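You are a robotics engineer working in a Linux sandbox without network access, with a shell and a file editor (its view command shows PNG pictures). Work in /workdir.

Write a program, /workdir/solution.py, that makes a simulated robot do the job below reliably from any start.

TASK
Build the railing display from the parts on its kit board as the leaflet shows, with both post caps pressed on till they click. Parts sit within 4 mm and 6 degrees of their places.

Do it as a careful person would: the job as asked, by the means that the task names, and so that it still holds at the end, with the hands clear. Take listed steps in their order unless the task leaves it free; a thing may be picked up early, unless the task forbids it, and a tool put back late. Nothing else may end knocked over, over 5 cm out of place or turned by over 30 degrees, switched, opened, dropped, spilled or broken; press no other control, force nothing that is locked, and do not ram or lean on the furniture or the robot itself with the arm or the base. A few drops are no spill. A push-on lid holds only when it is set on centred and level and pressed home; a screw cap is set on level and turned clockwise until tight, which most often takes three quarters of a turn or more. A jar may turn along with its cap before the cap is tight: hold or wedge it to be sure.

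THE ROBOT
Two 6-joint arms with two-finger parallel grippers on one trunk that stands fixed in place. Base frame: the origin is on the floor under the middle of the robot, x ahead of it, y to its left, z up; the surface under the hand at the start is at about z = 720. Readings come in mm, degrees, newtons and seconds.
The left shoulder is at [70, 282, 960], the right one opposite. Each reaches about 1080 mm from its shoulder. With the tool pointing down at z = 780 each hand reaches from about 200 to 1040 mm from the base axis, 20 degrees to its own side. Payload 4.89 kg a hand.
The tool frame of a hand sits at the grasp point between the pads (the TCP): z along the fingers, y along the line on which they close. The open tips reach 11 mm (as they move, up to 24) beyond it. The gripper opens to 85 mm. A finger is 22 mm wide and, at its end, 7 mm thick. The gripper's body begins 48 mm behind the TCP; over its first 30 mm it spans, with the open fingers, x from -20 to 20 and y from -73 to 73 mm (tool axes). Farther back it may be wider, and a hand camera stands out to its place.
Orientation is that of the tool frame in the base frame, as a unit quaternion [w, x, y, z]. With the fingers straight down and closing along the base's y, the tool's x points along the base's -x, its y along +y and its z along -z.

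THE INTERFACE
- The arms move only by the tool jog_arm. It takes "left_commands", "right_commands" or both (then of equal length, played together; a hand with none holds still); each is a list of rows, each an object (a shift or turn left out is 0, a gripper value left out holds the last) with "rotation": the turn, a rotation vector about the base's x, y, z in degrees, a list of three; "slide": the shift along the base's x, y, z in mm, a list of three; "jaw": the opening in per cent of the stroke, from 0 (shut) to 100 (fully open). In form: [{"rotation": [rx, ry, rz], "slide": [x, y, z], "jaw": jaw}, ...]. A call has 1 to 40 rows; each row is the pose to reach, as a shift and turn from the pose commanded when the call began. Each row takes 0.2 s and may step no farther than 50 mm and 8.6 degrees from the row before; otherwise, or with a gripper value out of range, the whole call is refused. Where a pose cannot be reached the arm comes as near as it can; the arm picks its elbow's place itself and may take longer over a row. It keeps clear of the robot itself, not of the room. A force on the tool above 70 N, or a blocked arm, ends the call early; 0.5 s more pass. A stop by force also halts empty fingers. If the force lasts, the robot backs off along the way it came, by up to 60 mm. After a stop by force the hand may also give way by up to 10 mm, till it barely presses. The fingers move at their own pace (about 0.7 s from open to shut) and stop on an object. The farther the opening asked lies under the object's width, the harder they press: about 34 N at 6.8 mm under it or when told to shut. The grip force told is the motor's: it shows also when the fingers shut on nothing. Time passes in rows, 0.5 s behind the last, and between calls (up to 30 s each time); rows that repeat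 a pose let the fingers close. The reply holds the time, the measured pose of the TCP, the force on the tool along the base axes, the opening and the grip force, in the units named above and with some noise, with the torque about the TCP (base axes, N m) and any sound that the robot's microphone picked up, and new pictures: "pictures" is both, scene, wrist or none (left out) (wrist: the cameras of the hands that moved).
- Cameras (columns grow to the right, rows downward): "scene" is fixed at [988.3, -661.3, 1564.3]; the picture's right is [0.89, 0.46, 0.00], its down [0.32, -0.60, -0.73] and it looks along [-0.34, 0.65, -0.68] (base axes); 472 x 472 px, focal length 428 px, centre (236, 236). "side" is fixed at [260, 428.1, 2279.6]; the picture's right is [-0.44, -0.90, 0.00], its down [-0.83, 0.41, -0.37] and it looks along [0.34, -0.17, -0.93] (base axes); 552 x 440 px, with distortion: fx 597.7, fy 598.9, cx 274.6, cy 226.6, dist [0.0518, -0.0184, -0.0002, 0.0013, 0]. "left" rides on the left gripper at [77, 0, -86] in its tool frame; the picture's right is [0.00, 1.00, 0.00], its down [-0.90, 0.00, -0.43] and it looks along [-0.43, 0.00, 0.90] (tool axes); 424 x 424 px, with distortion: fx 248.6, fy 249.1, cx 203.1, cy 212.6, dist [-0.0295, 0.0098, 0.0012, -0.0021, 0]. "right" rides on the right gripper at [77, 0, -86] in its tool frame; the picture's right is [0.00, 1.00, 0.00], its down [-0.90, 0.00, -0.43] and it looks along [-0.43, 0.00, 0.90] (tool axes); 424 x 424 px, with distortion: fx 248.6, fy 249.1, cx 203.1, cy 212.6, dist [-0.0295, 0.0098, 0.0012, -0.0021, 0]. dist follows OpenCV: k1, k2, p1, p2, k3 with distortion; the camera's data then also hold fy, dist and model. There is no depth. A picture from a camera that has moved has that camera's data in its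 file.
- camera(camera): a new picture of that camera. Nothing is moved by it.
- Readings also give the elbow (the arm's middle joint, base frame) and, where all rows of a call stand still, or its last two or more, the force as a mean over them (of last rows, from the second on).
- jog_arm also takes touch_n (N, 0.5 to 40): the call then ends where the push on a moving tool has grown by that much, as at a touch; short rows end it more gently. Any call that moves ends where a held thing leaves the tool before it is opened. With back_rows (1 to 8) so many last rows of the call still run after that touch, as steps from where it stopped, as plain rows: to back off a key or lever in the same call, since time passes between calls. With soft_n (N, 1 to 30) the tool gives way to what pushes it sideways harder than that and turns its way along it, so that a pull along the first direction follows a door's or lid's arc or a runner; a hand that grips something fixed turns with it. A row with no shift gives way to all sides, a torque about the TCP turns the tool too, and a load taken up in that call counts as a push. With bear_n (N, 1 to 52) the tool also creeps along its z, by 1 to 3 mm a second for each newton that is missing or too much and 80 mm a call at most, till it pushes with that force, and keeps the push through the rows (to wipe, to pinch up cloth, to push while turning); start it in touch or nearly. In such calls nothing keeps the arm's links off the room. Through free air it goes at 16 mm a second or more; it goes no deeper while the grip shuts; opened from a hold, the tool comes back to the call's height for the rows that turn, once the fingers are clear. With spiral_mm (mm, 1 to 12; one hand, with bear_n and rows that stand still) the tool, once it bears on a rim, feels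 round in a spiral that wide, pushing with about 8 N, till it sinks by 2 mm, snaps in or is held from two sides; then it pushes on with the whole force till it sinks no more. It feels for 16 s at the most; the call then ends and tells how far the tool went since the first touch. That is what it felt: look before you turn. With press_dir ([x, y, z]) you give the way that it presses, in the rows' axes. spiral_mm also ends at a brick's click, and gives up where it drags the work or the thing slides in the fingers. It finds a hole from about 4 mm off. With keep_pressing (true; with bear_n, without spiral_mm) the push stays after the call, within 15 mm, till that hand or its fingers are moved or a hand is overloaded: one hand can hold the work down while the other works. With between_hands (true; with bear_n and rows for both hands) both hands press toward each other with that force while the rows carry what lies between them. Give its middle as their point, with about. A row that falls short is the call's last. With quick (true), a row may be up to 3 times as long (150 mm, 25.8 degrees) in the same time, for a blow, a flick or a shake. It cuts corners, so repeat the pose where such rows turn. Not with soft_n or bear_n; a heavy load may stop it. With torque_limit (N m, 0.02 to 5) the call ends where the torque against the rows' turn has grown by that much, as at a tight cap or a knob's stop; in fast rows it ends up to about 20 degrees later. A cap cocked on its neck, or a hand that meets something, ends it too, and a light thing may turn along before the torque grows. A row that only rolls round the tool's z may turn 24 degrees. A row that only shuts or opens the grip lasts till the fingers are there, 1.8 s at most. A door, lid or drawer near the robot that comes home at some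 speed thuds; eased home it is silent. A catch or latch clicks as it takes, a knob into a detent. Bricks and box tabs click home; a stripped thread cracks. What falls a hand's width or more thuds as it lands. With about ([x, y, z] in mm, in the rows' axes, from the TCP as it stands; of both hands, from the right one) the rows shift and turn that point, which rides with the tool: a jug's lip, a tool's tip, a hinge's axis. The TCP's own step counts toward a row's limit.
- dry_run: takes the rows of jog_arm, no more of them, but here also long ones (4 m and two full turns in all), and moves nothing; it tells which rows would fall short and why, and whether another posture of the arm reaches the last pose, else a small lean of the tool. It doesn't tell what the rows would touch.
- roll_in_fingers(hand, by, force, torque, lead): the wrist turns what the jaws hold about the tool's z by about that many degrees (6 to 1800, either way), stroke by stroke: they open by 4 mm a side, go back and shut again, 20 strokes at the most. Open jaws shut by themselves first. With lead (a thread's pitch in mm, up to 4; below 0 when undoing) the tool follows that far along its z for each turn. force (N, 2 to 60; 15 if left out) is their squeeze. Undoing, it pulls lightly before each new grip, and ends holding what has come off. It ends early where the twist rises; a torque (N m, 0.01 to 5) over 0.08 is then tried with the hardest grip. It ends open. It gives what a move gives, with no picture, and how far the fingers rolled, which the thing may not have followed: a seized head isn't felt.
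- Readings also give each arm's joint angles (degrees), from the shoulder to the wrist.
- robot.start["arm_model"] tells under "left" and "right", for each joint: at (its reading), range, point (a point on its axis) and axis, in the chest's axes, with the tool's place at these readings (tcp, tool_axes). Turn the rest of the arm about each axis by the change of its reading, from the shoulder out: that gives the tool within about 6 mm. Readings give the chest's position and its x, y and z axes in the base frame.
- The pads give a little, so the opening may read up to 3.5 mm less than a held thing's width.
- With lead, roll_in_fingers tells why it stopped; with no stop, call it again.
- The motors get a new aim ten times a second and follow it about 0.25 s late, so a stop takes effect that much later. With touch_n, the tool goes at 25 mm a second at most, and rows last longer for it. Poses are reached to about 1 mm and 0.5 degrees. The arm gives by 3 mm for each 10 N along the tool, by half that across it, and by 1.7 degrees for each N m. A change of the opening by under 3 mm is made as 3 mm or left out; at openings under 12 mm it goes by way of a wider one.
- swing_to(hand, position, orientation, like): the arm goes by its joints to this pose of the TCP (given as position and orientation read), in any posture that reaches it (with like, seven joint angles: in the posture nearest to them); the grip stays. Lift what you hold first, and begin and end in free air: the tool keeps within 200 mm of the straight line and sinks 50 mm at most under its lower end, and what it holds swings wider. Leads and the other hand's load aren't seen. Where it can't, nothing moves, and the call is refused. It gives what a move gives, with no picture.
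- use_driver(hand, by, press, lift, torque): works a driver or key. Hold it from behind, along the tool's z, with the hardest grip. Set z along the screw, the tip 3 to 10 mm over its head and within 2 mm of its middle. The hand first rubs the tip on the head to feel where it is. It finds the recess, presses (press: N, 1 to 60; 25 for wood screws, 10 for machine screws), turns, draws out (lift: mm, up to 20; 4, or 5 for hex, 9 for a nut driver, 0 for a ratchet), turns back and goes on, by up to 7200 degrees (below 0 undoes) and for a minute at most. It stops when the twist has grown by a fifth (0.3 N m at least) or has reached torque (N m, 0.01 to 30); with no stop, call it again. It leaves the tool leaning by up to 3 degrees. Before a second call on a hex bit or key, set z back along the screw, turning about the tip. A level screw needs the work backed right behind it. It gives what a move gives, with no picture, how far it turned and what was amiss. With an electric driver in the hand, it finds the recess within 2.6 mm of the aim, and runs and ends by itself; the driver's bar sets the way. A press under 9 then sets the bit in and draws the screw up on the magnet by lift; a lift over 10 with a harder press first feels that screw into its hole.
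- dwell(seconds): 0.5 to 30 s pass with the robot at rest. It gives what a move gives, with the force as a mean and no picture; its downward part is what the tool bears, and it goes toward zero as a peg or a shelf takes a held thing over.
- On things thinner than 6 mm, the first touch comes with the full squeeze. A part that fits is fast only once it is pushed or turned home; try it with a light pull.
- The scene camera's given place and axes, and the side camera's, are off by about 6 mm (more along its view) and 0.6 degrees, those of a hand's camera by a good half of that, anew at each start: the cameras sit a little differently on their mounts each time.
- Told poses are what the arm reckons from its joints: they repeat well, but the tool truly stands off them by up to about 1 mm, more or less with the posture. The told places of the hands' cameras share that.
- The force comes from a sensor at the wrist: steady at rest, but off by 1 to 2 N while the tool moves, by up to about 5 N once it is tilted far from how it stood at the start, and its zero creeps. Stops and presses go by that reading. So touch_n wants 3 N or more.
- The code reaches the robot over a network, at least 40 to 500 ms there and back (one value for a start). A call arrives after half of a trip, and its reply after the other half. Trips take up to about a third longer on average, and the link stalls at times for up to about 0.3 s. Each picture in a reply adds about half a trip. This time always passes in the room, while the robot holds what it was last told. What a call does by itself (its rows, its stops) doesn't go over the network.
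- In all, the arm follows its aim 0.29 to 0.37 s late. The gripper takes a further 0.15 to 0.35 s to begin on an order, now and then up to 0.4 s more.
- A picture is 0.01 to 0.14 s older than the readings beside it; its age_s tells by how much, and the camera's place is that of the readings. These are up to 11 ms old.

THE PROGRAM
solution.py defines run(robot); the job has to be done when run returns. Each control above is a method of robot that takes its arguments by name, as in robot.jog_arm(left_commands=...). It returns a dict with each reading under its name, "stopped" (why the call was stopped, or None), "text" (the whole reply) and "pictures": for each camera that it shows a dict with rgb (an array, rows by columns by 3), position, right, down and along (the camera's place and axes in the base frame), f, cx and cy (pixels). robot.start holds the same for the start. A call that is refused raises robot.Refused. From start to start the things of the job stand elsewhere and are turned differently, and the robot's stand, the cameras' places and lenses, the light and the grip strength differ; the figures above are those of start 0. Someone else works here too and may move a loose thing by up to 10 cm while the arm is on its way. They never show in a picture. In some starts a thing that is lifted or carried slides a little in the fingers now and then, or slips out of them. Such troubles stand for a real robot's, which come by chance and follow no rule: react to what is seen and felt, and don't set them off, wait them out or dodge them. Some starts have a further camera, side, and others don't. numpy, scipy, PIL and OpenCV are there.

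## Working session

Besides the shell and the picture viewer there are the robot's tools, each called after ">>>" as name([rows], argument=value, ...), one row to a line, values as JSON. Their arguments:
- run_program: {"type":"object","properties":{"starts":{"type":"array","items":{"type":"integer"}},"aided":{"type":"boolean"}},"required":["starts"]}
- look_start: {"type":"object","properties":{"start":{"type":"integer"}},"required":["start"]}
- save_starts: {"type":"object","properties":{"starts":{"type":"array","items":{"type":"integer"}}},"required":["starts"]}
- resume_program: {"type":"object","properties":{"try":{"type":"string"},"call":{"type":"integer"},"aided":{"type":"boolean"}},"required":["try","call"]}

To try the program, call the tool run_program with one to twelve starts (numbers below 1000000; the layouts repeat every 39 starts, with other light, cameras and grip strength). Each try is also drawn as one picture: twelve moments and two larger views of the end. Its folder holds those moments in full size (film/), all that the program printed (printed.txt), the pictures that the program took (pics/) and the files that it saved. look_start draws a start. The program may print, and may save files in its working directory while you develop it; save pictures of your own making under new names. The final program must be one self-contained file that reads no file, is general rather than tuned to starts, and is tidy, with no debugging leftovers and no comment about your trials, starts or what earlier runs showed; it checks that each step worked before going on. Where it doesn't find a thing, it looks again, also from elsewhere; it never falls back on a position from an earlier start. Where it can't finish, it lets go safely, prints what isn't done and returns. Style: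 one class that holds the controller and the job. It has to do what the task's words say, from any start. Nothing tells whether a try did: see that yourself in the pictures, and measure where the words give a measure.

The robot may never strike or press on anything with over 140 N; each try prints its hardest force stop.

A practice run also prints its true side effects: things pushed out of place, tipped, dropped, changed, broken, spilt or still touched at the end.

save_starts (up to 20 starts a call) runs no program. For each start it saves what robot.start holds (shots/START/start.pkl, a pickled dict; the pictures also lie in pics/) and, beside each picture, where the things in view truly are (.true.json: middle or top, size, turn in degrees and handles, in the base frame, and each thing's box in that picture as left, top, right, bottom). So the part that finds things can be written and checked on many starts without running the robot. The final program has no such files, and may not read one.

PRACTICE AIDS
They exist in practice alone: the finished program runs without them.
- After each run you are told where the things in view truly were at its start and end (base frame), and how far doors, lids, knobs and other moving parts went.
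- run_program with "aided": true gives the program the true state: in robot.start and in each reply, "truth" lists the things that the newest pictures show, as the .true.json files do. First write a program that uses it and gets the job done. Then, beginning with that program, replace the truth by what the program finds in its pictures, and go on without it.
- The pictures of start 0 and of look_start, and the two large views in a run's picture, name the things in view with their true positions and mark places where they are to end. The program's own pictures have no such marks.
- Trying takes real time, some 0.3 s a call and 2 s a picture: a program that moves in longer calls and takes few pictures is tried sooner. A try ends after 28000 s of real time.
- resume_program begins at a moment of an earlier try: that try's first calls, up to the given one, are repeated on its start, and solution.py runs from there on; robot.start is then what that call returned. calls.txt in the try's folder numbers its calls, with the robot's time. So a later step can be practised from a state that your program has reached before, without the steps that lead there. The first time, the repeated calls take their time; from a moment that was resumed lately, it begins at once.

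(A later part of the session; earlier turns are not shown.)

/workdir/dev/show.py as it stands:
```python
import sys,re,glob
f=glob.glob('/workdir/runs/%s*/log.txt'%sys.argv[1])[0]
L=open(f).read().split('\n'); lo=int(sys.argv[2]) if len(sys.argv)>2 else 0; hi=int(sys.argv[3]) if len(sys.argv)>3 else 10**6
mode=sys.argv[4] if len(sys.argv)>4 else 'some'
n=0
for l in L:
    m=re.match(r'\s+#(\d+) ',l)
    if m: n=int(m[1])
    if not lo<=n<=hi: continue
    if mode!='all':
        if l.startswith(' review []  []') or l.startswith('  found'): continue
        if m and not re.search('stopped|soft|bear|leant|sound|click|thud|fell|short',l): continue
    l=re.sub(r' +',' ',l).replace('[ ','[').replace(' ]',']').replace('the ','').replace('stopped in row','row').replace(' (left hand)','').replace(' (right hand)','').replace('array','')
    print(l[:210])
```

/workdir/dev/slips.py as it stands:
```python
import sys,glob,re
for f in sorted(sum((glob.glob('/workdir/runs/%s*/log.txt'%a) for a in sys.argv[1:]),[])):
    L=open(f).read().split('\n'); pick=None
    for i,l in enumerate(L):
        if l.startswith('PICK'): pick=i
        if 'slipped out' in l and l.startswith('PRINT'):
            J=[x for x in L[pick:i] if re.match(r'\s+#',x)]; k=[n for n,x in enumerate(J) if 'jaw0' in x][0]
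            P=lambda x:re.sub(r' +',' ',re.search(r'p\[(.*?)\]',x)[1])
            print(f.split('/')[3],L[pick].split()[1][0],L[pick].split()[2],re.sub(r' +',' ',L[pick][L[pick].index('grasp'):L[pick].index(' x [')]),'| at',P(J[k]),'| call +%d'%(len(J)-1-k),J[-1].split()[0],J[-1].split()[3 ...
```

>>> run_program(starts=[15,16,17,18,20,21,22,23,24,26,27,9], aided=true)

```text
start 15: the program ran to its end; ended at 926 s after 439 calls; force stops 0; side effects: none; picture: runs/024_start15/film.png
truly, at the start (base frame, mm): white trim collar middle [808.0, 483.0, 740.0], turned -94.0 degrees; bracketed post sleeve middle [956.0, -143.0, 841.0], turned -109.0 degrees; white trim collar middle [830.0, 700.0, 737.0], turned -85.0 degrees; bracketed post sleeve middle [866.0, -223.0, 841.0], turned -94.0 degrees; white rail support middle [949.0, 717.0, 742.0], turned -52.0 degrees; white bottom rail middle [731.0, 548.0, 746.0], turned -89.0 degrees; silver guide rail middle [686.0, 226.0, 742.0], turned -85.0 degrees; black baluster middle [808.0, -93.0, 804.0], turned -90.0 degrees; black baluster middle [808.0, -140.0, 804.0], turned -90.0 degrees; black baluster middle [808.0, -187.0, 804.0], turned -90.0 degrees; black baluster middle [808.0, -234.0, 804.0], turned -90.0 degrees; black baluster middle [808.0, -281.0, 804.0], turned -90.0 degrees; cedar hand rail middle [714.0, -200.0, 744.0], turned -109.0 degrees; black post cap middle [918.0, 473.0, 748.0], turned -95.0 degrees; black post cap middle [873.0, 587.0, 748.0], turned 140.0 degrees
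truly, at the end (base frame, mm): white trim collar middle [863.0, 13.0, 768.0], turned 0.0 degrees; bracketed post sleeve middle [864.0, 21.0, 869.0], turned 90.0 degrees; white trim collar middle [863.0, 352.0, 768.0], turned 180.0 degrees; bracketed post sleeve middle [863.0, 343.0, 869.0], turned -90.0 degrees; white rail support middle [863.0, 183.0, 781.0], turned -112.0 degrees; white bottom rail middle [864.0, 182.0, 819.0], turned 90.0 degrees; silver guide rail middle [863.0, 181.0, 945.0], turned 90.0 degrees; black baluster middle [863.0, 276.0, 882.0], turned -90.0 degrees; black baluster middle [863.0, 229.0, 882.0], turned -75.0 degrees; black baluster middle [864.0, 182.0, 882.0], turned -45.0 degrees; black baluster middle [864.0, 135.0, 882.0], turned -45.0 degrees; black baluster middle [863.0, 88.0, 882.0], turned -60.0 degrees; cedar hand rail middle [864.0, 182.0, 957.0], turned -90.0 degrees; black post cap middle [864.0, 12.0, 986.0], turned -90.0 degrees; black post cap middle [863.0, 352.0, 986.0], turned 90.0 degrees; vice jaw middle [582.0, -580.0, 950.0], slid to -0.0 (shut 0.0, open 80.0)
truly, parts that move: vice jaw slides from 0 (shut) to 80 (open) mm: -0 at the start, -0 to -0 on the way, -0 at the end
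The railing display is built and both caps have clicked.

start 16: the program ran to its end; ended at 994 s after 409 calls; force stops 0; side effects: none; picture: runs/024_start16/film.png
truly, at the start (base frame, mm): white trim collar middle [758.0, 483.0, 740.0], turned -94.0 degrees; bracketed post sleeve middle [832.0, -97.0, 841.0], turned 88.0 degrees; white trim collar middle [758.0, 598.0, 740.0], turned -86.0 degrees; bracketed post sleeve middle [841.0, -248.0, 841.0], turned 73.0 degrees; white rail support middle [712.0, 391.0, 753.0], turned 88.0 degrees; white bottom rail middle [652.0, 588.0, 746.0], turned -106.0 degrees; silver guide rail middle [690.0, -31.0, 742.0], turned -86.0 degrees; black baluster middle [758.0, -93.0, 804.0], turned -90.0 degrees; black baluster middle [758.0, -140.0, 804.0], turned -90.0 degrees; black baluster middle [758.0, -187.0, 804.0], turned -90.0 degrees; black baluster middle [758.0, -234.0, 804.0], turned -90.0 degrees; black baluster middle [758.0, -281.0, 804.0], turned -90.0 degrees; cedar hand rail middle [623.0, -169.0, 739.0], turned 91.0 degrees; black post cap middle [763.0, 696.0, 745.0], turned -150.0 degrees; black post cap middle [884.0, 517.0, 748.0], turned -118.0 degrees; railing display base middle [813.0, 183.0, 800.0], turned -90.0 degrees
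truly, at the end (base frame, mm): white trim collar middle [813.0, 352.0, 768.0], turned 0.0 degrees; bracketed post sleeve middle [813.0, 343.0, 869.0], turned -90.0 degrees; white trim collar middle [813.0, 13.0, 768.0], turned -180.0 degrees; bracketed post sleeve middle [813.0, 21.0, 869.0], turned 90.0 degrees; white rail support middle [814.0, 183.0, 781.0], turned 73.0 degrees; white bottom rail middle [812.0, 182.0, 819.0], turned -90.0 degrees; silver guide rail middle [813.0, 182.0, 945.0], turned -90.0 degrees; black baluster middle [812.0, 277.0, 882.0], turned -44.0 degrees; black baluster middle [813.0, 230.0, 882.0], turned -15.0 degrees; black baluster middle [812.0, 182.0, 882.0], turned -60.0 degrees; black baluster middle [813.0, 135.0, 882.0], turned -59.0 degrees; black baluster middle [813.0, 88.0, 882.0], turned -46.0 degrees; cedar hand rail middle [814.0, 181.0, 957.0], turned -90.0 degrees; black post cap middle [813.0, 12.0, 986.0], turned 90.0 degrees; black post cap middle [813.0, 352.0, 986.0], turned -179.0 degrees; vice jaw middle [532.0, -580.0, 950.0], slid to -0.0 (shut 0.0, open 80.0)
truly, parts that move: vice jaw slides from 0 (shut) to 80 (open) mm: -0 at the start, -0 to -0 on the way, -0 at the end
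The railing display is built and both caps have clicked.

start 17: the program ran to its end; ended at 894 s after 409 calls; force stops 0; side effects: none; picture: runs/024_start17/film.png
truly, at the start (base frame, mm): white trim collar middle [757.0, 575.0, 740.0], turned -162.0 degrees; bracketed post sleeve middle [853.0, -91.0, 841.0], turned -25.0 degrees; white trim collar middle [804.0, 674.0, 740.0], turned 176.0 degrees; bracketed post sleeve middle [825.0, -231.0, 841.0], turned -21.0 degrees; white rail support middle [847.0, 743.0, 742.0], turned -108.0 degrees; white bottom rail middle [663.0, 503.0, 746.0], turned -90.0 degrees; silver guide rail middle [661.0, 196.0, 742.0], turned 83.0 degrees; black baluster middle [758.0, -93.0, 804.0], turned -90.0 degrees; black baluster middle [758.0, -140.0, 804.0], turned -90.0 degrees; black baluster middle [758.0, -187.0, 804.0], turned -90.0 degrees; black baluster middle [758.0, -234.0, 804.0], turned -90.0 degrees; black baluster middle [758.0, -281.0, 804.0], turned -90.0 degrees; cedar hand rail middle [633.0, -202.0, 744.0], turned -88.0 degrees; black post cap middle [827.0, 460.0, 748.0], turned -64.0 degrees; black post cap middle [868.0, 568.0, 748.0], turned -85.0 degrees; railing display base middle [813.0, 183.0, 800.0], turned -90.0 degrees
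truly, at the end (base frame, mm): white trim collar middle [813.0, 13.0, 768.0], turned -180.0 degrees; bracketed post sleeve middle [814.0, 344.0, 869.0], turned -90.0 degrees; white trim collar middle [814.0, 353.0, 768.0], turned 90.0 degrees; bracketed post sleeve middle [813.0, 21.0, 869.0], turned 90.0 degrees; white rail support middle [814.0, 183.0, 781.0], turned -154.0 degrees; white bottom rail middle [814.0, 182.0, 819.0], turned -90.0 degrees; silver guide rail middle [814.0, 182.0, 945.0], turned -90.0 degrees; black baluster middle [815.0, 276.0, 882.0], turned -105.0 degrees; black baluster middle [815.0, 229.0, 882.0], turned -105.0 degrees; black baluster middle [814.0, 181.0, 882.0], turned -60.0 degrees; black baluster middle [814.0, 134.0, 882.0], turned -60.0 degrees; black baluster middle [814.0, 88.0, 882.0], turned -45.0 degrees; cedar hand rail middle [813.0, 182.0, 957.0], turned -90.0 degrees; black post cap middle [813.0, 12.0, 986.0], turned 0.0 degrees; black post cap middle [814.0, 353.0, 986.0], turned -89.0 degrees; vice jaw middle [532.0, -580.0, 950.0], slid to -0.0 (shut 0.0, open 80.0)
truly, parts that move: vice jaw slides from 0 (shut) to 80 (open) mm: -0 at the start, -0 to -0 on the way, -0 at the end
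The railing display is built and both caps have clicked.

start 18: the program ran to its end; ended at 1079 s after 491 calls; force stops 0; side effects: none; picture: runs/024_start18/film.png
truly, at the start (base frame, mm): white trim collar middle [771.0, 471.0, 740.0], turned -139.0 degrees; bracketed post sleeve middle [836.0, -249.0, 841.0], turned -171.0 degrees; white trim collar middle [743.0, 703.0, 736.0], turned -1.0 degrees; bracketed post sleeve middle [725.0, -358.0, 830.0], turned 46.0 degrees; white rail support middle [678.0, 497.0, 753.0], turned -71.0 degrees; white bottom rail middle [621.0, 584.0, 746.0], turned -87.0 degrees; silver guide rail middle [672.0, 88.0, 742.0], turned 77.0 degrees; black baluster middle [758.0, -93.0, 804.0], turned -90.0 degrees; black baluster middle [758.0, -140.0, 804.0], turned -90.0 degrees; black baluster middle [758.0, -187.0, 804.0], turned -90.0 degrees; black baluster middle [758.0, -234.0, 804.0], turned -90.0 degrees; black baluster middle [758.0, -281.0, 804.0], turned -90.0 degrees; cedar hand rail middle [622.0, -212.0, 739.0], turned 89.0 degrees; black post cap middle [868.0, 473.0, 748.0], turned -95.0 degrees; black post cap middle [815.0, 572.0, 748.0], turned 14.0 degrees; vice jaw middle [533.0, -580.0, 950.0], slid to -0.0 (shut 0.0, open 80.0)
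truly, at the end (base frame, mm): white trim collar middle [813.0, 13.0, 768.0], turned -180.0 degrees; bracketed post sleeve middle [813.0, 344.0, 869.0], turned -90.0 degrees; white trim collar middle [813.0, 353.0, 768.0], turned -90.0 degrees; bracketed post sleeve middle [813.0, 23.0, 869.0], turned 91.0 degrees; white rail support middle [814.0, 183.0, 781.0], turned -14.0 degrees; white bottom rail middle [813.0, 183.0, 819.0], turned 90.0 degrees; silver guide rail middle [812.0, 183.0, 945.0], turned 90.0 degrees; black baluster middle [812.0, 277.0, 882.0], turned -75.0 degrees; black baluster middle [812.0, 229.0, 882.0], turned -30.0 degrees; black baluster middle [813.0, 183.0, 882.0], turned -8.0 degrees; black baluster middle [813.0, 136.0, 882.0], turned -48.0 degrees; black baluster middle [812.0, 89.0, 882.0], turned -45.0 degrees; cedar hand rail middle [812.0, 184.0, 957.0], turned 90.0 degrees; black post cap middle [813.0, 14.0, 986.0], turned -90.0 degrees; black post cap middle [813.0, 353.0, 986.0], turned 91.0 degrees; vice jaw middle [533.0, -580.0, 950.0], slid to -0.0 (shut 0.0, open 80.0)
truly, parts that move: vice jaw slides from 0 (shut) to 80 (open) mm: -0 at the start, -0 to -0 on the way, -0 at the end
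sleeve: the sleeve slipped out of the fingers; trying again
support: it stuck 2.9 mm above its place; trying again
support: it stuck 4.2 mm above its place; trying again
support: it stuck 2.7 mm above its place; trying again
The railing display is built and both caps have clicked.

start 20: the program ran to its end; ended at 1049 s after 370 calls; force stops 0; side effects: railing sleeve1 on the floor; picture: runs/024_start20/film.png
truly, at the start (base frame, mm): white trim collar middle [858.0, 533.0, 740.0], turned -94.0 degrees; bracketed post sleeve middle [732.0, 25.0, 841.0], turned -22.0 degrees; white trim collar middle [887.0, 751.0, 737.0], turned 8.0 degrees; bracketed post sleeve middle [946.0, -150.0, 841.0], turned 120.0 degrees; white rail support middle [985.0, 713.0, 753.0], turned -87.0 degrees; white bottom rail middle [763.0, 553.0, 746.0], turned -90.0 degrees; silver guide rail middle [790.0, 225.0, 742.0], turned -87.0 degrees; black baluster middle [858.0, -43.0, 804.0], turned -90.0 degrees; black baluster middle [858.0, -90.0, 804.0], turned -90.0 degrees; black baluster middle [858.0, -137.0, 804.0], turned -90.0 degrees; black baluster middle [858.0, -184.0, 804.0], turned -90.0 degrees; black baluster middle [858.0, -231.0, 804.0], turned -90.0 degrees; cedar hand rail middle [755.0, -232.0, 744.0], turned -78.0 degrees; black post cap middle [968.0, 523.0, 748.0], turned -95.0 degrees; black post cap middle [918.0, 631.0, 748.0], turned -21.0 degrees; vice jaw middle [632.0, -530.0, 950.0], slid to -0.0 (shut 0.0, open 80.0)
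truly, at the end (base frame, mm): white trim collar middle [912.0, 65.0, 768.0], turned 180.0 degrees; bracketed post sleeve middle [540.0, -169.0, 28.0], turned -7.0 degrees; white trim collar middle [913.0, 402.0, 768.0], turned -91.0 degrees; bracketed post sleeve middle [913.0, 394.0, 869.0], turned -91.0 degrees; white rail support middle [985.0, 713.0, 753.0], turned -87.0 degrees; white bottom rail middle [763.0, 553.0, 746.0], turned -90.0 degrees; silver guide rail middle [790.0, 225.0, 742.0], turned -87.0 degrees; black baluster middle [858.0, -43.0, 804.0], turned -90.0 degrees; black baluster middle [858.0, -90.0, 804.0], turned -90.0 degrees; black baluster middle [858.0, -137.0, 804.0], turned -90.0 degrees; black baluster middle [858.0, -184.0, 804.0], turned -90.0 degrees; black baluster middle [858.0, -231.0, 804.0], turned -90.0 degrees; cedar hand rail middle [755.0, -232.0, 744.0], turned -78.0 degrees; black post cap middle [968.0, 523.0, 748.0], turned -95.0 degrees; black post cap middle [918.0, 631.0, 748.0], turned -21.0 degrees; vice screw bar middle [558.0, -530.0, 926.0], turned to -0.0 degrees (shut 0.0, open 200.0)
truly, parts that move: vice jaw slides from 0 (shut) to 80 (open) mm: -0 at the start, -0 to -0 on the way, -0 at the end; vice screw bar turns from 0 (shut) to 200 (open) degrees: -0 at the start, -0 to -0 on the way, -0 at the end
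sleeve: the sleeve slipped out of the fingers; trying again
sleeve: it is nowhere to be seen; trying again
sleeve: it is nowhere to be seen; trying again
Not done: 1 x sleeve not put in; 1 x support not put in; 1 x bottom rail not put in; 1 x guide rail not put in; 5 x baluster not put in; 1 x hand rail not put in; 2 x cap not put in

start 21: the program ran to its end; ended at 905 s after 405 calls; force stops 0; side effects: none; picture: runs/024_start21/film.png
truly, at the start (base frame, mm): white trim collar middle [758.0, 483.0, 740.0], turned -94.0 degrees; bracketed post sleeve middle [831.0, -145.0, 841.0], turned 166.0 degrees; white trim collar middle [758.0, 598.0, 740.0], turned -86.0 degrees; bracketed post sleeve middle [833.0, -242.0, 841.0], turned 67.0 degrees; white rail support middle [913.0, 497.0, 753.0], turned 177.0 degrees; white bottom rail middle [633.0, 523.0, 746.0], turned 103.0 degrees; silver guide rail middle [641.0, 82.0, 742.0], turned -75.0 degrees; black baluster middle [758.0, -93.0, 804.0], turned -90.0 degrees; black baluster middle [758.0, -140.0, 804.0], turned -90.0 degrees; black baluster middle [758.0, -187.0, 804.0], turned -90.0 degrees; black baluster middle [758.0, -234.0, 804.0], turned -90.0 degrees; black baluster middle [758.0, -281.0, 804.0], turned -90.0 degrees; cedar hand rail middle [652.0, -268.0, 744.0], turned 81.0 degrees; black post cap middle [784.0, 700.0, 744.0], turned -129.0 degrees; black post cap middle [845.0, 498.0, 748.0], turned 97.0 degrees; railing display base middle [813.0, 183.0, 800.0], turned -90.0 degrees
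truly, at the end (base frame, mm): white trim collar middle [813.0, 12.0, 768.0], turned -90.0 degrees; bracketed post sleeve middle [813.0, 344.0, 869.0], turned -90.0 degrees; white trim collar middle [813.0, 353.0, 768.0], turned 180.0 degrees; bracketed post sleeve middle [813.0, 22.0, 869.0], turned 90.0 degrees; white rail support middle [814.0, 183.0, 781.0], turned 163.0 degrees; white bottom rail middle [814.0, 182.0, 819.0], turned -90.0 degrees; silver guide rail middle [813.0, 182.0, 945.0], turned 90.0 degrees; black baluster middle [813.0, 277.0, 882.0], turned -75.0 degrees; black baluster middle [813.0, 229.0, 882.0], turned -30.0 degrees; black baluster middle [814.0, 182.0, 882.0], turned -60.0 degrees; black baluster middle [814.0, 136.0, 882.0], turned -75.0 degrees; black baluster middle [814.0, 88.0, 882.0], turned -75.0 degrees; cedar hand rail middle [813.0, 183.0, 957.0], turned 90.0 degrees; black post cap middle [813.0, 13.0, 986.0], turned 180.0 degrees; black post cap middle [813.0, 353.0, 986.0], turned -90.0 degrees; vice jaw middle [532.0, -580.0, 950.0], slid to -0.0 (shut 0.0, open 80.0)
truly, parts that move: vice jaw slides from 0 (shut) to 80 (open) mm: -0 at the start, -0 to -0 on the way, -0 at the end
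The railing display is built and both caps have clicked.

start 22: the program ran to its end; ended at 998 s after 432 calls; force stops 0; side effects: none; picture: runs/024_start22/film.png
truly, at the start (base frame, mm): white trim collar middle [758.0, 483.0, 740.0], turned -94.0 degrees; bracketed post sleeve middle [860.0, -98.0, 841.0], turned -31.0 degrees; white trim collar middle [750.0, 655.0, 740.0], turned -104.0 degrees; bracketed post sleeve middle [865.0, -306.0, 841.0], turned 168.0 degrees; white rail support middle [619.0, 591.0, 753.0], turned -171.0 degrees; white bottom rail middle [663.0, 503.0, 746.0], turned -90.0 degrees; silver guide rail middle [663.0, 183.0, 742.0], turned -90.0 degrees; black baluster middle [758.0, -93.0, 804.0], turned -90.0 degrees; black baluster middle [758.0, -140.0, 804.0], turned -90.0 degrees; black baluster middle [758.0, -187.0, 804.0], turned -90.0 degrees; black baluster middle [758.0, -234.0, 804.0], turned -90.0 degrees; black baluster middle [758.0, -281.0, 804.0], turned -90.0 degrees; cedar hand rail middle [636.0, -229.0, 744.0], turned 81.0 degrees; black post cap middle [887.0, 482.0, 748.0], turned -62.0 degrees; black post cap middle [868.0, 568.0, 748.0], turned -85.0 degrees; railing display base middle [813.0, 183.0, 800.0], turned -90.0 degrees
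truly, at the end (base frame, mm): white trim collar middle [813.0, 12.0, 768.0], turned 0.0 degrees; bracketed post sleeve middle [813.0, 343.0, 869.0], turned -90.0 degrees; white trim collar middle [813.0, 352.0, 768.0], turned 180.0 degrees; bracketed post sleeve middle [813.0, 21.0, 869.0], turned 89.0 degrees; white rail support middle [814.0, 183.0, 781.0], turned -85.0 degrees; white bottom rail middle [814.0, 182.0, 819.0], turned -90.0 degrees; silver guide rail middle [814.0, 181.0, 945.0], turned -90.0 degrees; black baluster middle [814.0, 276.0, 882.0], turned -45.0 degrees; black baluster middle [814.0, 229.0, 882.0], turned -39.0 degrees; black baluster middle [814.0, 182.0, 882.0], turned 3.0 degrees; black baluster middle [814.0, 135.0, 882.0], turned -29.0 degrees; black baluster middle [814.0, 88.0, 882.0], turned -45.0 degrees; cedar hand rail middle [814.0, 182.0, 957.0], turned 90.0 degrees; black post cap middle [813.0, 352.0, 986.0], turned -179.0 degrees; black post cap middle [813.0, 12.0, 986.0], turned -1.0 degrees; vice jaw middle [532.0, -580.0, 950.0], slid to -0.0 (shut 0.0, open 80.0)
truly, parts that move: vice jaw slides from 0 (shut) to 80 (open) mm: -0 at the start, -0 to -0 on the way, -0 at the end
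cap: the cap slipped out of the fingers; trying again
cap: it had to be slid out from where it lay; trying again
The railing display is built and both caps have clicked.

start 23: the program ran to its end; ended at 1031 s after 469 calls; force stops 1, the hardest at 93 N; side effects: none; picture: runs/024_start23/film.png
truly, at the start (base frame, mm): white trim collar middle [844.0, 531.0, 740.0], turned 116.0 degrees; bracketed post sleeve middle [788.0, -319.0, 830.0], turned 148.0 degrees; white trim collar middle [762.0, 675.0, 740.0], turned 81.0 degrees; bracketed post sleeve middle [850.0, -142.0, 841.0], turned 30.0 degrees; white rail support middle [883.0, 618.0, 753.0], turned -107.0 degrees; white bottom rail middle [663.0, 553.0, 746.0], turned -90.0 degrees; silver guide rail middle [663.0, 233.0, 742.0], turned -90.0 degrees; black baluster middle [758.0, -43.0, 804.0], turned -90.0 degrees; black baluster middle [758.0, -90.0, 804.0], turned -90.0 degrees; black baluster middle [758.0, -137.0, 804.0], turned -90.0 degrees; black baluster middle [758.0, -184.0, 804.0], turned -90.0 degrees; black baluster middle [758.0, -231.0, 804.0], turned -90.0 degrees; cedar hand rail middle [673.0, -126.0, 744.0], turned -99.0 degrees; black post cap middle [886.0, 680.0, 748.0], turned 7.0 degrees; black post cap middle [834.0, 773.0, 737.0], turned -23.0 degrees; railing display base middle [813.0, 233.0, 800.0], turned -90.0 degrees
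truly, at the end (base frame, mm): white trim collar middle [813.0, 63.0, 768.0], turned 90.0 degrees; bracketed post sleeve middle [814.0, 393.0, 869.0], turned -90.0 degrees; white trim collar middle [814.0, 403.0, 768.0], turned 0.0 degrees; bracketed post sleeve middle [813.0, 71.0, 869.0], turned 91.0 degrees; white rail support middle [814.0, 232.0, 781.0], turned 165.0 degrees; white bottom rail middle [813.0, 232.0, 819.0], turned 90.0 degrees; silver guide rail middle [813.0, 232.0, 945.0], turned -90.0 degrees; black baluster middle [813.0, 325.0, 882.0], turned -105.0 degrees; black baluster middle [813.0, 278.0, 882.0], turned -60.0 degrees; black baluster middle [812.0, 232.0, 882.0], turned -75.0 degrees; black baluster middle [812.0, 186.0, 882.0], turned -60.0 degrees; black baluster middle [812.0, 138.0, 882.0], turned -60.0 degrees; cedar hand rail middle [813.0, 232.0, 957.0], turned -90.0 degrees; black post cap middle [814.0, 402.0, 986.0], turned 90.0 degrees; black post cap middle [813.0, 62.0, 986.0], turned -90.0 degrees; vice jaw middle [532.0, -530.0, 950.0], slid to -0.0 (shut 0.0, open 80.0)
truly, parts that move: vice jaw slides from 0 (shut) to 80 (open) mm: -0 at the start, -0 to -0 on the way, -0 at the end
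sleeve: the sleeve slipped out of the fingers; trying again
sleeve: it has shifted in the fingers; trying again
sleeve: the left hand fell short: stopped in row 11 (left hand): the force on the tool passed its limit at 93 N (the readings are from after the stop); the commanded pose is now the measured one; trying again
sleeve: the sleeve isn't held as was thought; trying again
cap: the cap slipped out of the fingers; trying again
The railing display is built and both caps have clicked.

start 24: the program ran to its end; ended at 912 s after 443 calls; force stops 0; side effects: none; picture: runs/024_start24/film.png
truly, at the start (base frame, mm): white trim collar middle [924.0, 579.0, 740.0], turned 96.0 degrees; bracketed post sleeve middle [877.0, -106.0, 841.0], turned 131.0 degrees; white trim collar middle [788.0, 601.0, 740.0], turned -14.0 degrees; bracketed post sleeve middle [910.0, -232.0, 841.0], turned -123.0 degrees; white rail support middle [828.0, 441.0, 753.0], turned -68.0 degrees; white bottom rail middle [713.0, 503.0, 746.0], turned -90.0 degrees; silver guide rail middle [713.0, 183.0, 742.0], turned -90.0 degrees; black baluster middle [808.0, -93.0, 804.0], turned -90.0 degrees; black baluster middle [808.0, -140.0, 804.0], turned -90.0 degrees; black baluster middle [808.0, -187.0, 804.0], turned -90.0 degrees; black baluster middle [808.0, -234.0, 804.0], turned -90.0 degrees; black baluster middle [808.0, -281.0, 804.0], turned -90.0 degrees; cedar hand rail middle [718.0, -137.0, 744.0], turned -90.0 degrees; black post cap middle [905.0, 477.0, 748.0], turned -15.0 degrees; black post cap middle [837.0, 715.0, 738.0], turned 68.0 degrees; vice jaw middle [582.0, -580.0, 950.0], slid to -0.0 (shut 0.0, open 80.0)
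truly, at the end (base frame, mm): white trim collar middle [862.0, 353.0, 768.0], turned 90.0 degrees; bracketed post sleeve middle [863.0, 344.0, 869.0], turned -90.0 degrees; white trim collar middle [863.0, 13.0, 768.0], turned -90.0 degrees; bracketed post sleeve middle [863.0, 22.0, 869.0], turned 90.0 degrees; white rail support middle [864.0, 183.0, 781.0], turned -8.0 degrees; white bottom rail middle [863.0, 184.0, 819.0], turned -90.0 degrees; silver guide rail middle [863.0, 183.0, 945.0], turned 90.0 degrees; black baluster middle [864.0, 278.0, 882.0], turned -106.0 degrees; black baluster middle [864.0, 231.0, 882.0], turned -91.0 degrees; black baluster middle [863.0, 184.0, 882.0], turned -61.0 degrees; black baluster middle [864.0, 137.0, 882.0], turned -61.0 degrees; black baluster middle [863.0, 89.0, 882.0], turned -61.0 degrees; cedar hand rail middle [863.0, 183.0, 957.0], turned -90.0 degrees; black post cap middle [863.0, 353.0, 986.0], turned -90.0 degrees; black post cap middle [863.0, 13.0, 986.0], turned 0.0 degrees; vice jaw middle [582.0, -580.0, 950.0], slid to -0.0 (shut 0.0, open 80.0)
truly, parts that move: vice jaw slides from 0 (shut) to 80 (open) mm: -0 at the start, -0 to -0 on the way, -0 at the end
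The railing display is built and both caps have clicked.

start 26: the program ran to its end; ended at 974 s after 428 calls; force stops 0; side effects: none; picture: runs/024_start26/film.png
truly, at the start (base frame, mm): white trim collar middle [758.0, 483.0, 740.0], turned -94.0 degrees; bracketed post sleeve middle [884.0, -387.0, 829.0], turned -95.0 degrees; white trim collar middle [772.0, 697.0, 737.0], turned 161.0 degrees; bracketed post sleeve middle [851.0, -212.0, 841.0], turned 22.0 degrees; white rail support middle [713.0, 556.0, 753.0], turned 90.0 degrees; white bottom rail middle [663.0, 503.0, 746.0], turned -90.0 degrees; silver guide rail middle [663.0, 183.0, 742.0], turned -90.0 degrees; black baluster middle [758.0, -93.0, 804.0], turned -90.0 degrees; black baluster middle [758.0, -140.0, 804.0], turned -90.0 degrees; black baluster middle [758.0, -187.0, 804.0], turned -90.0 degrees; black baluster middle [758.0, -234.0, 804.0], turned -90.0 degrees; black baluster middle [758.0, -281.0, 804.0], turned -90.0 degrees; cedar hand rail middle [664.0, -246.0, 744.0], turned 93.0 degrees; black post cap middle [868.0, 473.0, 748.0], turned -95.0 degrees; black post cap middle [872.0, 592.0, 748.0], turned 2.0 degrees; railing display base middle [813.0, 183.0, 800.0], turned -90.0 degrees
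truly, at the end (base frame, mm): white trim collar middle [813.0, 13.0, 768.0], turned 0.0 degrees; bracketed post sleeve middle [813.0, 22.0, 869.0], turned 90.0 degrees; white trim collar middle [814.0, 353.0, 768.0], turned 0.0 degrees; bracketed post sleeve middle [814.0, 344.0, 869.0], turned -90.0 degrees; white rail support middle [814.0, 183.0, 781.0], turned -165.0 degrees; white bottom rail middle [813.0, 183.0, 819.0], turned 90.0 degrees; silver guide rail middle [813.0, 183.0, 945.0], turned -90.0 degrees; black baluster middle [813.0, 276.0, 882.0], turned -45.0 degrees; black baluster middle [814.0, 230.0, 882.0], turned -15.0 degrees; black baluster middle [814.0, 183.0, 882.0], turned -16.0 degrees; black baluster middle [813.0, 135.0, 882.0], turned -30.0 degrees; black baluster middle [812.0, 89.0, 882.0], turned -46.0 degrees; cedar hand rail middle [812.0, 184.0, 957.0], turned 90.0 degrees; black post cap middle [814.0, 353.0, 986.0], turned -89.0 degrees; black post cap middle [813.0, 13.0, 986.0], turned 0.0 degrees; vice jaw middle [532.0, -580.0, 950.0], slid to -0.0 (shut 0.0, open 80.0)
truly, parts that move: vice jaw slides from 0 (shut) to 80 (open) mm: -0 at the start, -0 to -0 on the way, -0 at the end
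The railing display is built and both caps have clicked.

start 27: the program ran to its end; ended at 1448 s after 518 calls; force stops 0; side effects: none; picture: runs/024_start27/film.png
truly, at the start (base frame, mm): white trim collar middle [829.0, 470.0, 740.0], turned -174.0 degrees; bracketed post sleeve middle [919.0, -127.0, 841.0], turned 180.0 degrees; white trim collar middle [843.0, 707.0, 736.0], turned -103.0 degrees; bracketed post sleeve middle [911.0, -267.0, 841.0], turned 48.0 degrees; white rail support middle [783.0, 552.0, 753.0], turned -80.0 degrees; white bottom rail middle [713.0, 503.0, 746.0], turned -90.0 degrees; silver guide rail middle [713.0, 183.0, 742.0], turned -90.0 degrees; black baluster middle [808.0, -93.0, 804.0], turned -90.0 degrees; black baluster middle [808.0, -140.0, 804.0], turned -90.0 degrees; black baluster middle [808.0, -187.0, 804.0], turned -90.0 degrees; black baluster middle [808.0, -234.0, 804.0], turned -90.0 degrees; black baluster middle [808.0, -281.0, 804.0], turned -90.0 degrees; cedar hand rail middle [707.0, -289.0, 744.0], turned -84.0 degrees; black post cap middle [918.0, 473.0, 748.0], turned -95.0 degrees; black post cap middle [918.0, 568.0, 748.0], turned -85.0 degrees; vice jaw middle [582.0, -580.0, 950.0], slid to -0.0 (shut 0.0, open 80.0)
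truly, at the end (base frame, mm): white trim collar middle [862.0, 13.0, 768.0], turned -90.0 degrees; bracketed post sleeve middle [863.0, 343.0, 869.0], turned -90.0 degrees; white trim collar middle [863.0, 353.0, 768.0], turned 90.0 degrees; bracketed post sleeve middle [863.0, 21.0, 869.0], turned 90.0 degrees; white rail support middle [864.0, 182.0, 781.0], turned -66.0 degrees; white bottom rail middle [863.0, 182.0, 819.0], turned 90.0 degrees; silver guide rail middle [863.0, 182.0, 945.0], turned 90.0 degrees; black baluster middle [863.0, 277.0, 882.0], turned -108.0 degrees; black baluster middle [862.0, 229.0, 882.0], turned -76.0 degrees; black baluster middle [863.0, 182.0, 882.0], turned -45.0 degrees; black baluster middle [863.0, 135.0, 882.0], turned -63.0 degrees; black baluster middle [862.0, 89.0, 882.0], turned -60.0 degrees; cedar hand rail middle [863.0, 182.0, 957.0], turned -90.0 degrees; black post cap middle [863.0, 352.0, 986.0], turned -90.0 degrees; black post cap middle [863.0, 12.0, 986.0], turned -90.0 degrees; vice jaw middle [582.0, -580.0, 950.0], slid to -0.0 (shut 0.0, open 80.0)
truly, parts that move: vice jaw slides from 0 (shut) to 80 (open) mm: -0 at the start, -0 to -0 on the way, -0 at the end
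sleeve: it stuck 17.7 mm above its place; trying again
sleeve: it stuck 17.1 mm above its place; trying again
baluster: the baluster slipped out of the fingers; trying again
hand rail: the hand rail slipped out of the fingers; trying again
The railing display is built and both caps have clicked.

start 9: the program ran to its end; ended at 824 s after 284 calls; force stops 0; side effects: none; picture: runs/024_start9/film.png
truly, at the start (base frame, mm): white trim collar middle [738.0, 460.0, 740.0], turned -180.0 degrees; bracketed post sleeve middle [897.0, -356.0, 830.0], turned 103.0 degrees; white trim collar middle [758.0, 598.0, 740.0], turned -86.0 degrees; bracketed post sleeve middle [893.0, -156.0, 841.0], turned 146.0 degrees; white rail support middle [787.0, 713.0, 742.0], turned -116.0 degrees; white bottom rail middle [635.0, 498.0, 746.0], turned 81.0 degrees; silver guide rail middle [660.0, 165.0, 742.0], turned 110.0 degrees; black baluster middle [758.0, -93.0, 804.0], turned -90.0 degrees; black baluster middle [758.0, -140.0, 804.0], turned -90.0 degrees; black baluster middle [758.0, -187.0, 804.0], turned -90.0 degrees; black baluster middle [758.0, -234.0, 804.0], turned -90.0 degrees; black baluster middle [758.0, -281.0, 804.0], turned -90.0 degrees; cedar hand rail middle [637.0, -169.0, 744.0], turned 94.0 degrees; black post cap middle [896.0, 465.0, 748.0], turned 91.0 degrees; black post cap middle [868.0, 677.0, 748.0], turned -148.0 degrees; vice jaw middle [532.0, -580.0, 950.0], slid to -0.0 (shut 0.0, open 80.0)
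truly, at the end (base frame, mm): white trim collar middle [812.0, 13.0, 768.0], turned -90.0 degrees; bracketed post sleeve middle [798.0, -110.0, 843.0], turned 94.0 degrees; white trim collar middle [813.0, 353.0, 768.0], turned 180.0 degrees; bracketed post sleeve middle [813.0, 344.0, 869.0], turned -90.0 degrees; white rail support middle [787.0, 713.0, 742.0], turned -116.0 degrees; white bottom rail middle [635.0, 498.0, 746.0], turned 81.0 degrees; silver guide rail middle [660.0, 165.0, 742.0], turned 110.0 degrees; black baluster middle [755.0, -90.0, 804.0], turned -90.0 degrees; black baluster middle [754.0, -141.0, 804.0], turned -91.0 degrees; black baluster middle [758.0, -187.0, 804.0], turned -90.0 degrees; black baluster middle [758.0, -234.0, 804.0], turned -90.0 degrees; black baluster middle [758.0, -281.0, 804.0], turned -90.0 degrees; cedar hand rail middle [637.0, -169.0, 744.0], turned 94.0 degrees; black post cap middle [896.0, 465.0, 748.0], turned 91.0 degrees; black post cap middle [868.0, 677.0, 748.0], turned -148.0 degrees; vice jaw middle [532.0, -580.0, 950.0], slid to -0.0 (shut 0.0, open 80.0)
truly, parts that move: vice jaw slides from 0 (shut) to 80 (open) mm: -0 at the start, -0 to -0 on the way, -0 at the end
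sleeve: the sleeve slipped out of the fingers; trying again
sleeve: it is nowhere to be seen; trying again
sleeve: it is nowhere to be seen; trying again
Not done: 1 x sleeve not put in; 1 x support not put in; 1 x bottom rail not put in; 1 x guide rail not put in; 5 x baluster not put in; 1 x hand rail not put in; 2 x cap not put in
```

```bash
cd /workdir; python dev/slips.py 024 | cut -c1-200; python dev/show.py 024_start20 60 400 | grep -v "grip change" | head -70
```

```text
024_start18 l sleeve grasp [ -0. -9.7 205.6] z [ 0.1 -0.9 -0.5] | at  844.1 -237.3 937.3 | call +1 #109 n5 row 5  844.5 -238.2 981.5  dt 2
024_start20 l sleeve grasp [ -0. -5.6 209.7] z [ 0.2 0.5 -0.9] | at 721.5 24.5 940.3 | call +1 #92 n5 row 5 722.1 23.5 985.5  dt 2
024_start22 l cap grasp [-2.7 0. 27.9] z [ 0.3 0. -1. ] | at 865.6 567.3 759.5 | call +2 #383 n32 row 17 893.3 345.6 984.8 thud dt 7
024_start23 l sleeve grasp [ 7.9 0. 207.9] z [ 0.6 -0.4 -0.7] | at  790.3 -319.3 927.9 | call +1 #110 n5 row 5  790. -320. 973.2  dt 2
024_start23 l cap grasp [ 0. 0. 28.3] z [ 0. -0. -1.] | at 886.1 679.8 759.2 | call +1 #412 n5 row 5 886.4 679.1 803.2  dt 2
024_start27 l baluster grasp [ -5.7 5.7 157.8] z [ 0.4 -0.4 -0.9] | at  802.3 -133.3 889.1 | call +1 #331 n5 row 5  802.8 -133.1 932.8  dt 2
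024_start27 l hand grasp [ 6.4 -0. 34.1] z [ 0. -0.5 -0.9] | at  706.2 -282.6 763.8 | call +1 #435 n5 row 5  706.5 -282.6 808.   dt 2
024_start9 r sleeve grasp [ 0. 5.6 209.7] z [ 0.5 0.1 -0.9] | at  893.9 -365.6 930.1 | call +2 #116 n18 row 13  829.1 -73.3 1111.2 thud dt 6
 measure #65 collar at [-53.6 300.3 54.4] sup 0.64 tint 0.87 seen 98 vs truth [1. 0.2 -0.5] yaw -4.6/-94 tilt 0.3/0 drift [-0.1 -0. 0.1]
 measure #70 collar at [0.5 -168.6 155.1] sup 0.74 tint 0.84 seen 192 vs truth [-0.1 0.3 0.] yaw 0.3/-180 tilt 3.6/4 drift [0.4 0.1 0.] [-0.1 -0.7 0.2]
 measure #76 collar at [-0.2 -170.2 46.3] sup 0.71 tint 0.71 seen 119 vs truth [0.2 -0.3 0.2] yaw -0.4/180 tilt 0.3/1 drift [0.4 0.3 0.2] [0. -0.6 0.1]
 #80 t178 l n4 touch5.0 soft3 p[913.4 95.2 783.4] f[-1.7 -0.4 0.5] w73.9 
 measure #84 collar at [-0.8 -168. 37.] sup 0.70 tint 0.74 seen 137 vs truth [0.6 -0.1 -0.1] yaw -0.4/180 tilt 0.4/0 drift [0.4 -0.4 -0.1] [0.1 -0.4 0.]
 inspect collar misfit 2.5 [-0.8 2. -0.] views 2
=== STEP sleeve [0. 170. 28.] call 84 real 263 cpu 34
PICK left sleeve at [-189.2 -204.2 109.8] sup 0.83 tint 0.63 seen 445 vs truth [0.6 0.4 -0.2] yaw -21.6/-22 tilt 0.1/0 grasp [-0. -5.6 209.7] z [0.2 0.5 -0.9] x [-0.3 -0.8 -0.5]
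 #92 t206 l n5 p[722.1 23.5 985.5] f[1.9 0.5 -0.5] w45.6 row 5: held thing left tool 
PRINT sleeve: sleeve slipped out of fingers; trying again
=== STEP sleeve [0. 170. 28.] call 92 real 274 cpu 35
 #93 t211 l n22 p[519.8 449.7 1100.2] f[1. -0.4 0.4] w0.0 heard: thud, thud
 review [('bal', ([1.1, -0.7, 0. , 0. , -0. , 0.])), ('bot', ([0.7, -1.2, -0.1, -0. , 0. , 0.2]))] []
 missing ['sleeve'] cpu 44
 review [('lea', ([-0.8, -0. , 1.5, -0.3, -0.1, -0.2])), ('bot', ([-0.1, 1.2, 0.6, -0. , -0. , 0.1])), ('sup', ([0.6, 0.9, 0.2, -0.3, 0.9, 0.]))] []
 missing ['sleeve'] cpu 82
 missing ['sleeve'] cpu 105
PICK left sleeve at [37.9 -390.3 110.] sup 0.84 tint 0.81 seen 975 vs truth [0.7 0.3 -0.2] yaw 120.2/120 tilt 0.1/0 grasp [9.7 0. 205.6] z [0.4 -0.7 -0.5] x [-0.3 0.4 -0.9]
 review [('sle', ([-0.4, 1.2, 0.4, 0. , 0. , 0.]))] []
 measure #165 sleeve at [38.7 -389. 155.6] sup 0.74 tint 0.65 seen 81 vs truth [-0.5 1.6 -0.5] yaw 120.5/121 tilt 0.8/0 drift [-0. -0. 0.]
SETDOWN
 measure #167 sleeve at [-151.6 -236.4 155.] sup 0.75 tint 0.74 seen 81 vs truth [-0. -0.1 -0.] yaw 150.3/150 tilt 0.1/0 drift [0.3 -0.9 -0.1]
 #171 t448 l n26 touch4 p[750.2 1.8 936.1] f[0.7 0.1 1.7] w56.1 row 26: TOUCH 
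=== STEP sleeve [0. 170. 28.] call 174 real 468 cpu 112
 review [('sle', ([0.7, -0.8, -0.4, -0.1, -0. , 0.6]))] []
 missing ['sleeve'] cpu 152
 missing ['sleeve'] cpu 191
PICK left sleeve at [-151.5 -237.4 110.] sup 0.75 tint 0.74 seen 81 vs truth [0.1 -0. -0.1] yaw 149.9/150 tilt 0.0/0 grasp [-0. -2.9 210.8] z [-0.1 -0.2 -1.] x [0.5 0.8 -0.3]
 measure #238 sleeve at [-151.9 -237.1 154.7] sup 0.82 tint 0.39 seen 149 vs truth [-0.3 0.3 -0.4] yaw 150.0/150 tilt 0.1/0 drift [-0.2 -0.2 -0.2]
 measure #243 sleeve at [0.8 170.6 257.1] sup 0.76 tint 0.87 seen 281 vs truth [0.4 0.4 0.2] yaw -89.9/-90 tilt 0.2/0 drift [-0.3 -0.2 0.4] [0.3 -0.1 -0.1]
 #247 t669 l n34 touch9.0 soft3 p[910.5 402. 969.5] f[1. 0.4 2.8] w56.1 
 measure #251 sleeve at [-0.7 170.7 138.4] sup 0.80 tint 0.88 seen 350 vs truth [-0.2 0.6 0.5] yaw -90.2/-91 tilt 0.1/0 drift [-0. 0.2 0.3] [-0.1 -0. 0.1]
 inspect sleeve misfit 1.3 [-0.7 0.7 0.4] views 2
=== STEP sleeve [0. -170. 28.] call 251 real 690 cpu 193
 missing ['sleeve'] cpu 233
 missing ['sleeve'] cpu 261
PRINT sleeve: it is nowhere to be seen; trying again
=== STEP sleeve [0. -170. 28.] call 307 real 827 cpu 262
 review [('lea', ([0.5, 0.2, -1.6, 0.2, -0.1, 0.2]))] []
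 missing ['sleeve'] cpu 295
 review [('lea', ([-0.4, -0.2, 1.2, -0.2, 0.1, -0.1]))] []
 missing ['sleeve'] cpu 327
PRINT sleeve: it is nowhere to be seen; trying again
PRINT Not done: 1 x sleeve not put in; 1 x support not put in; 1 x bottom rail not put in; 1 x guide rail not put in; 5 x baluster not put in; 1 x hand rail not put in; 2 x cap not put in
END real 963 cpu 327
```

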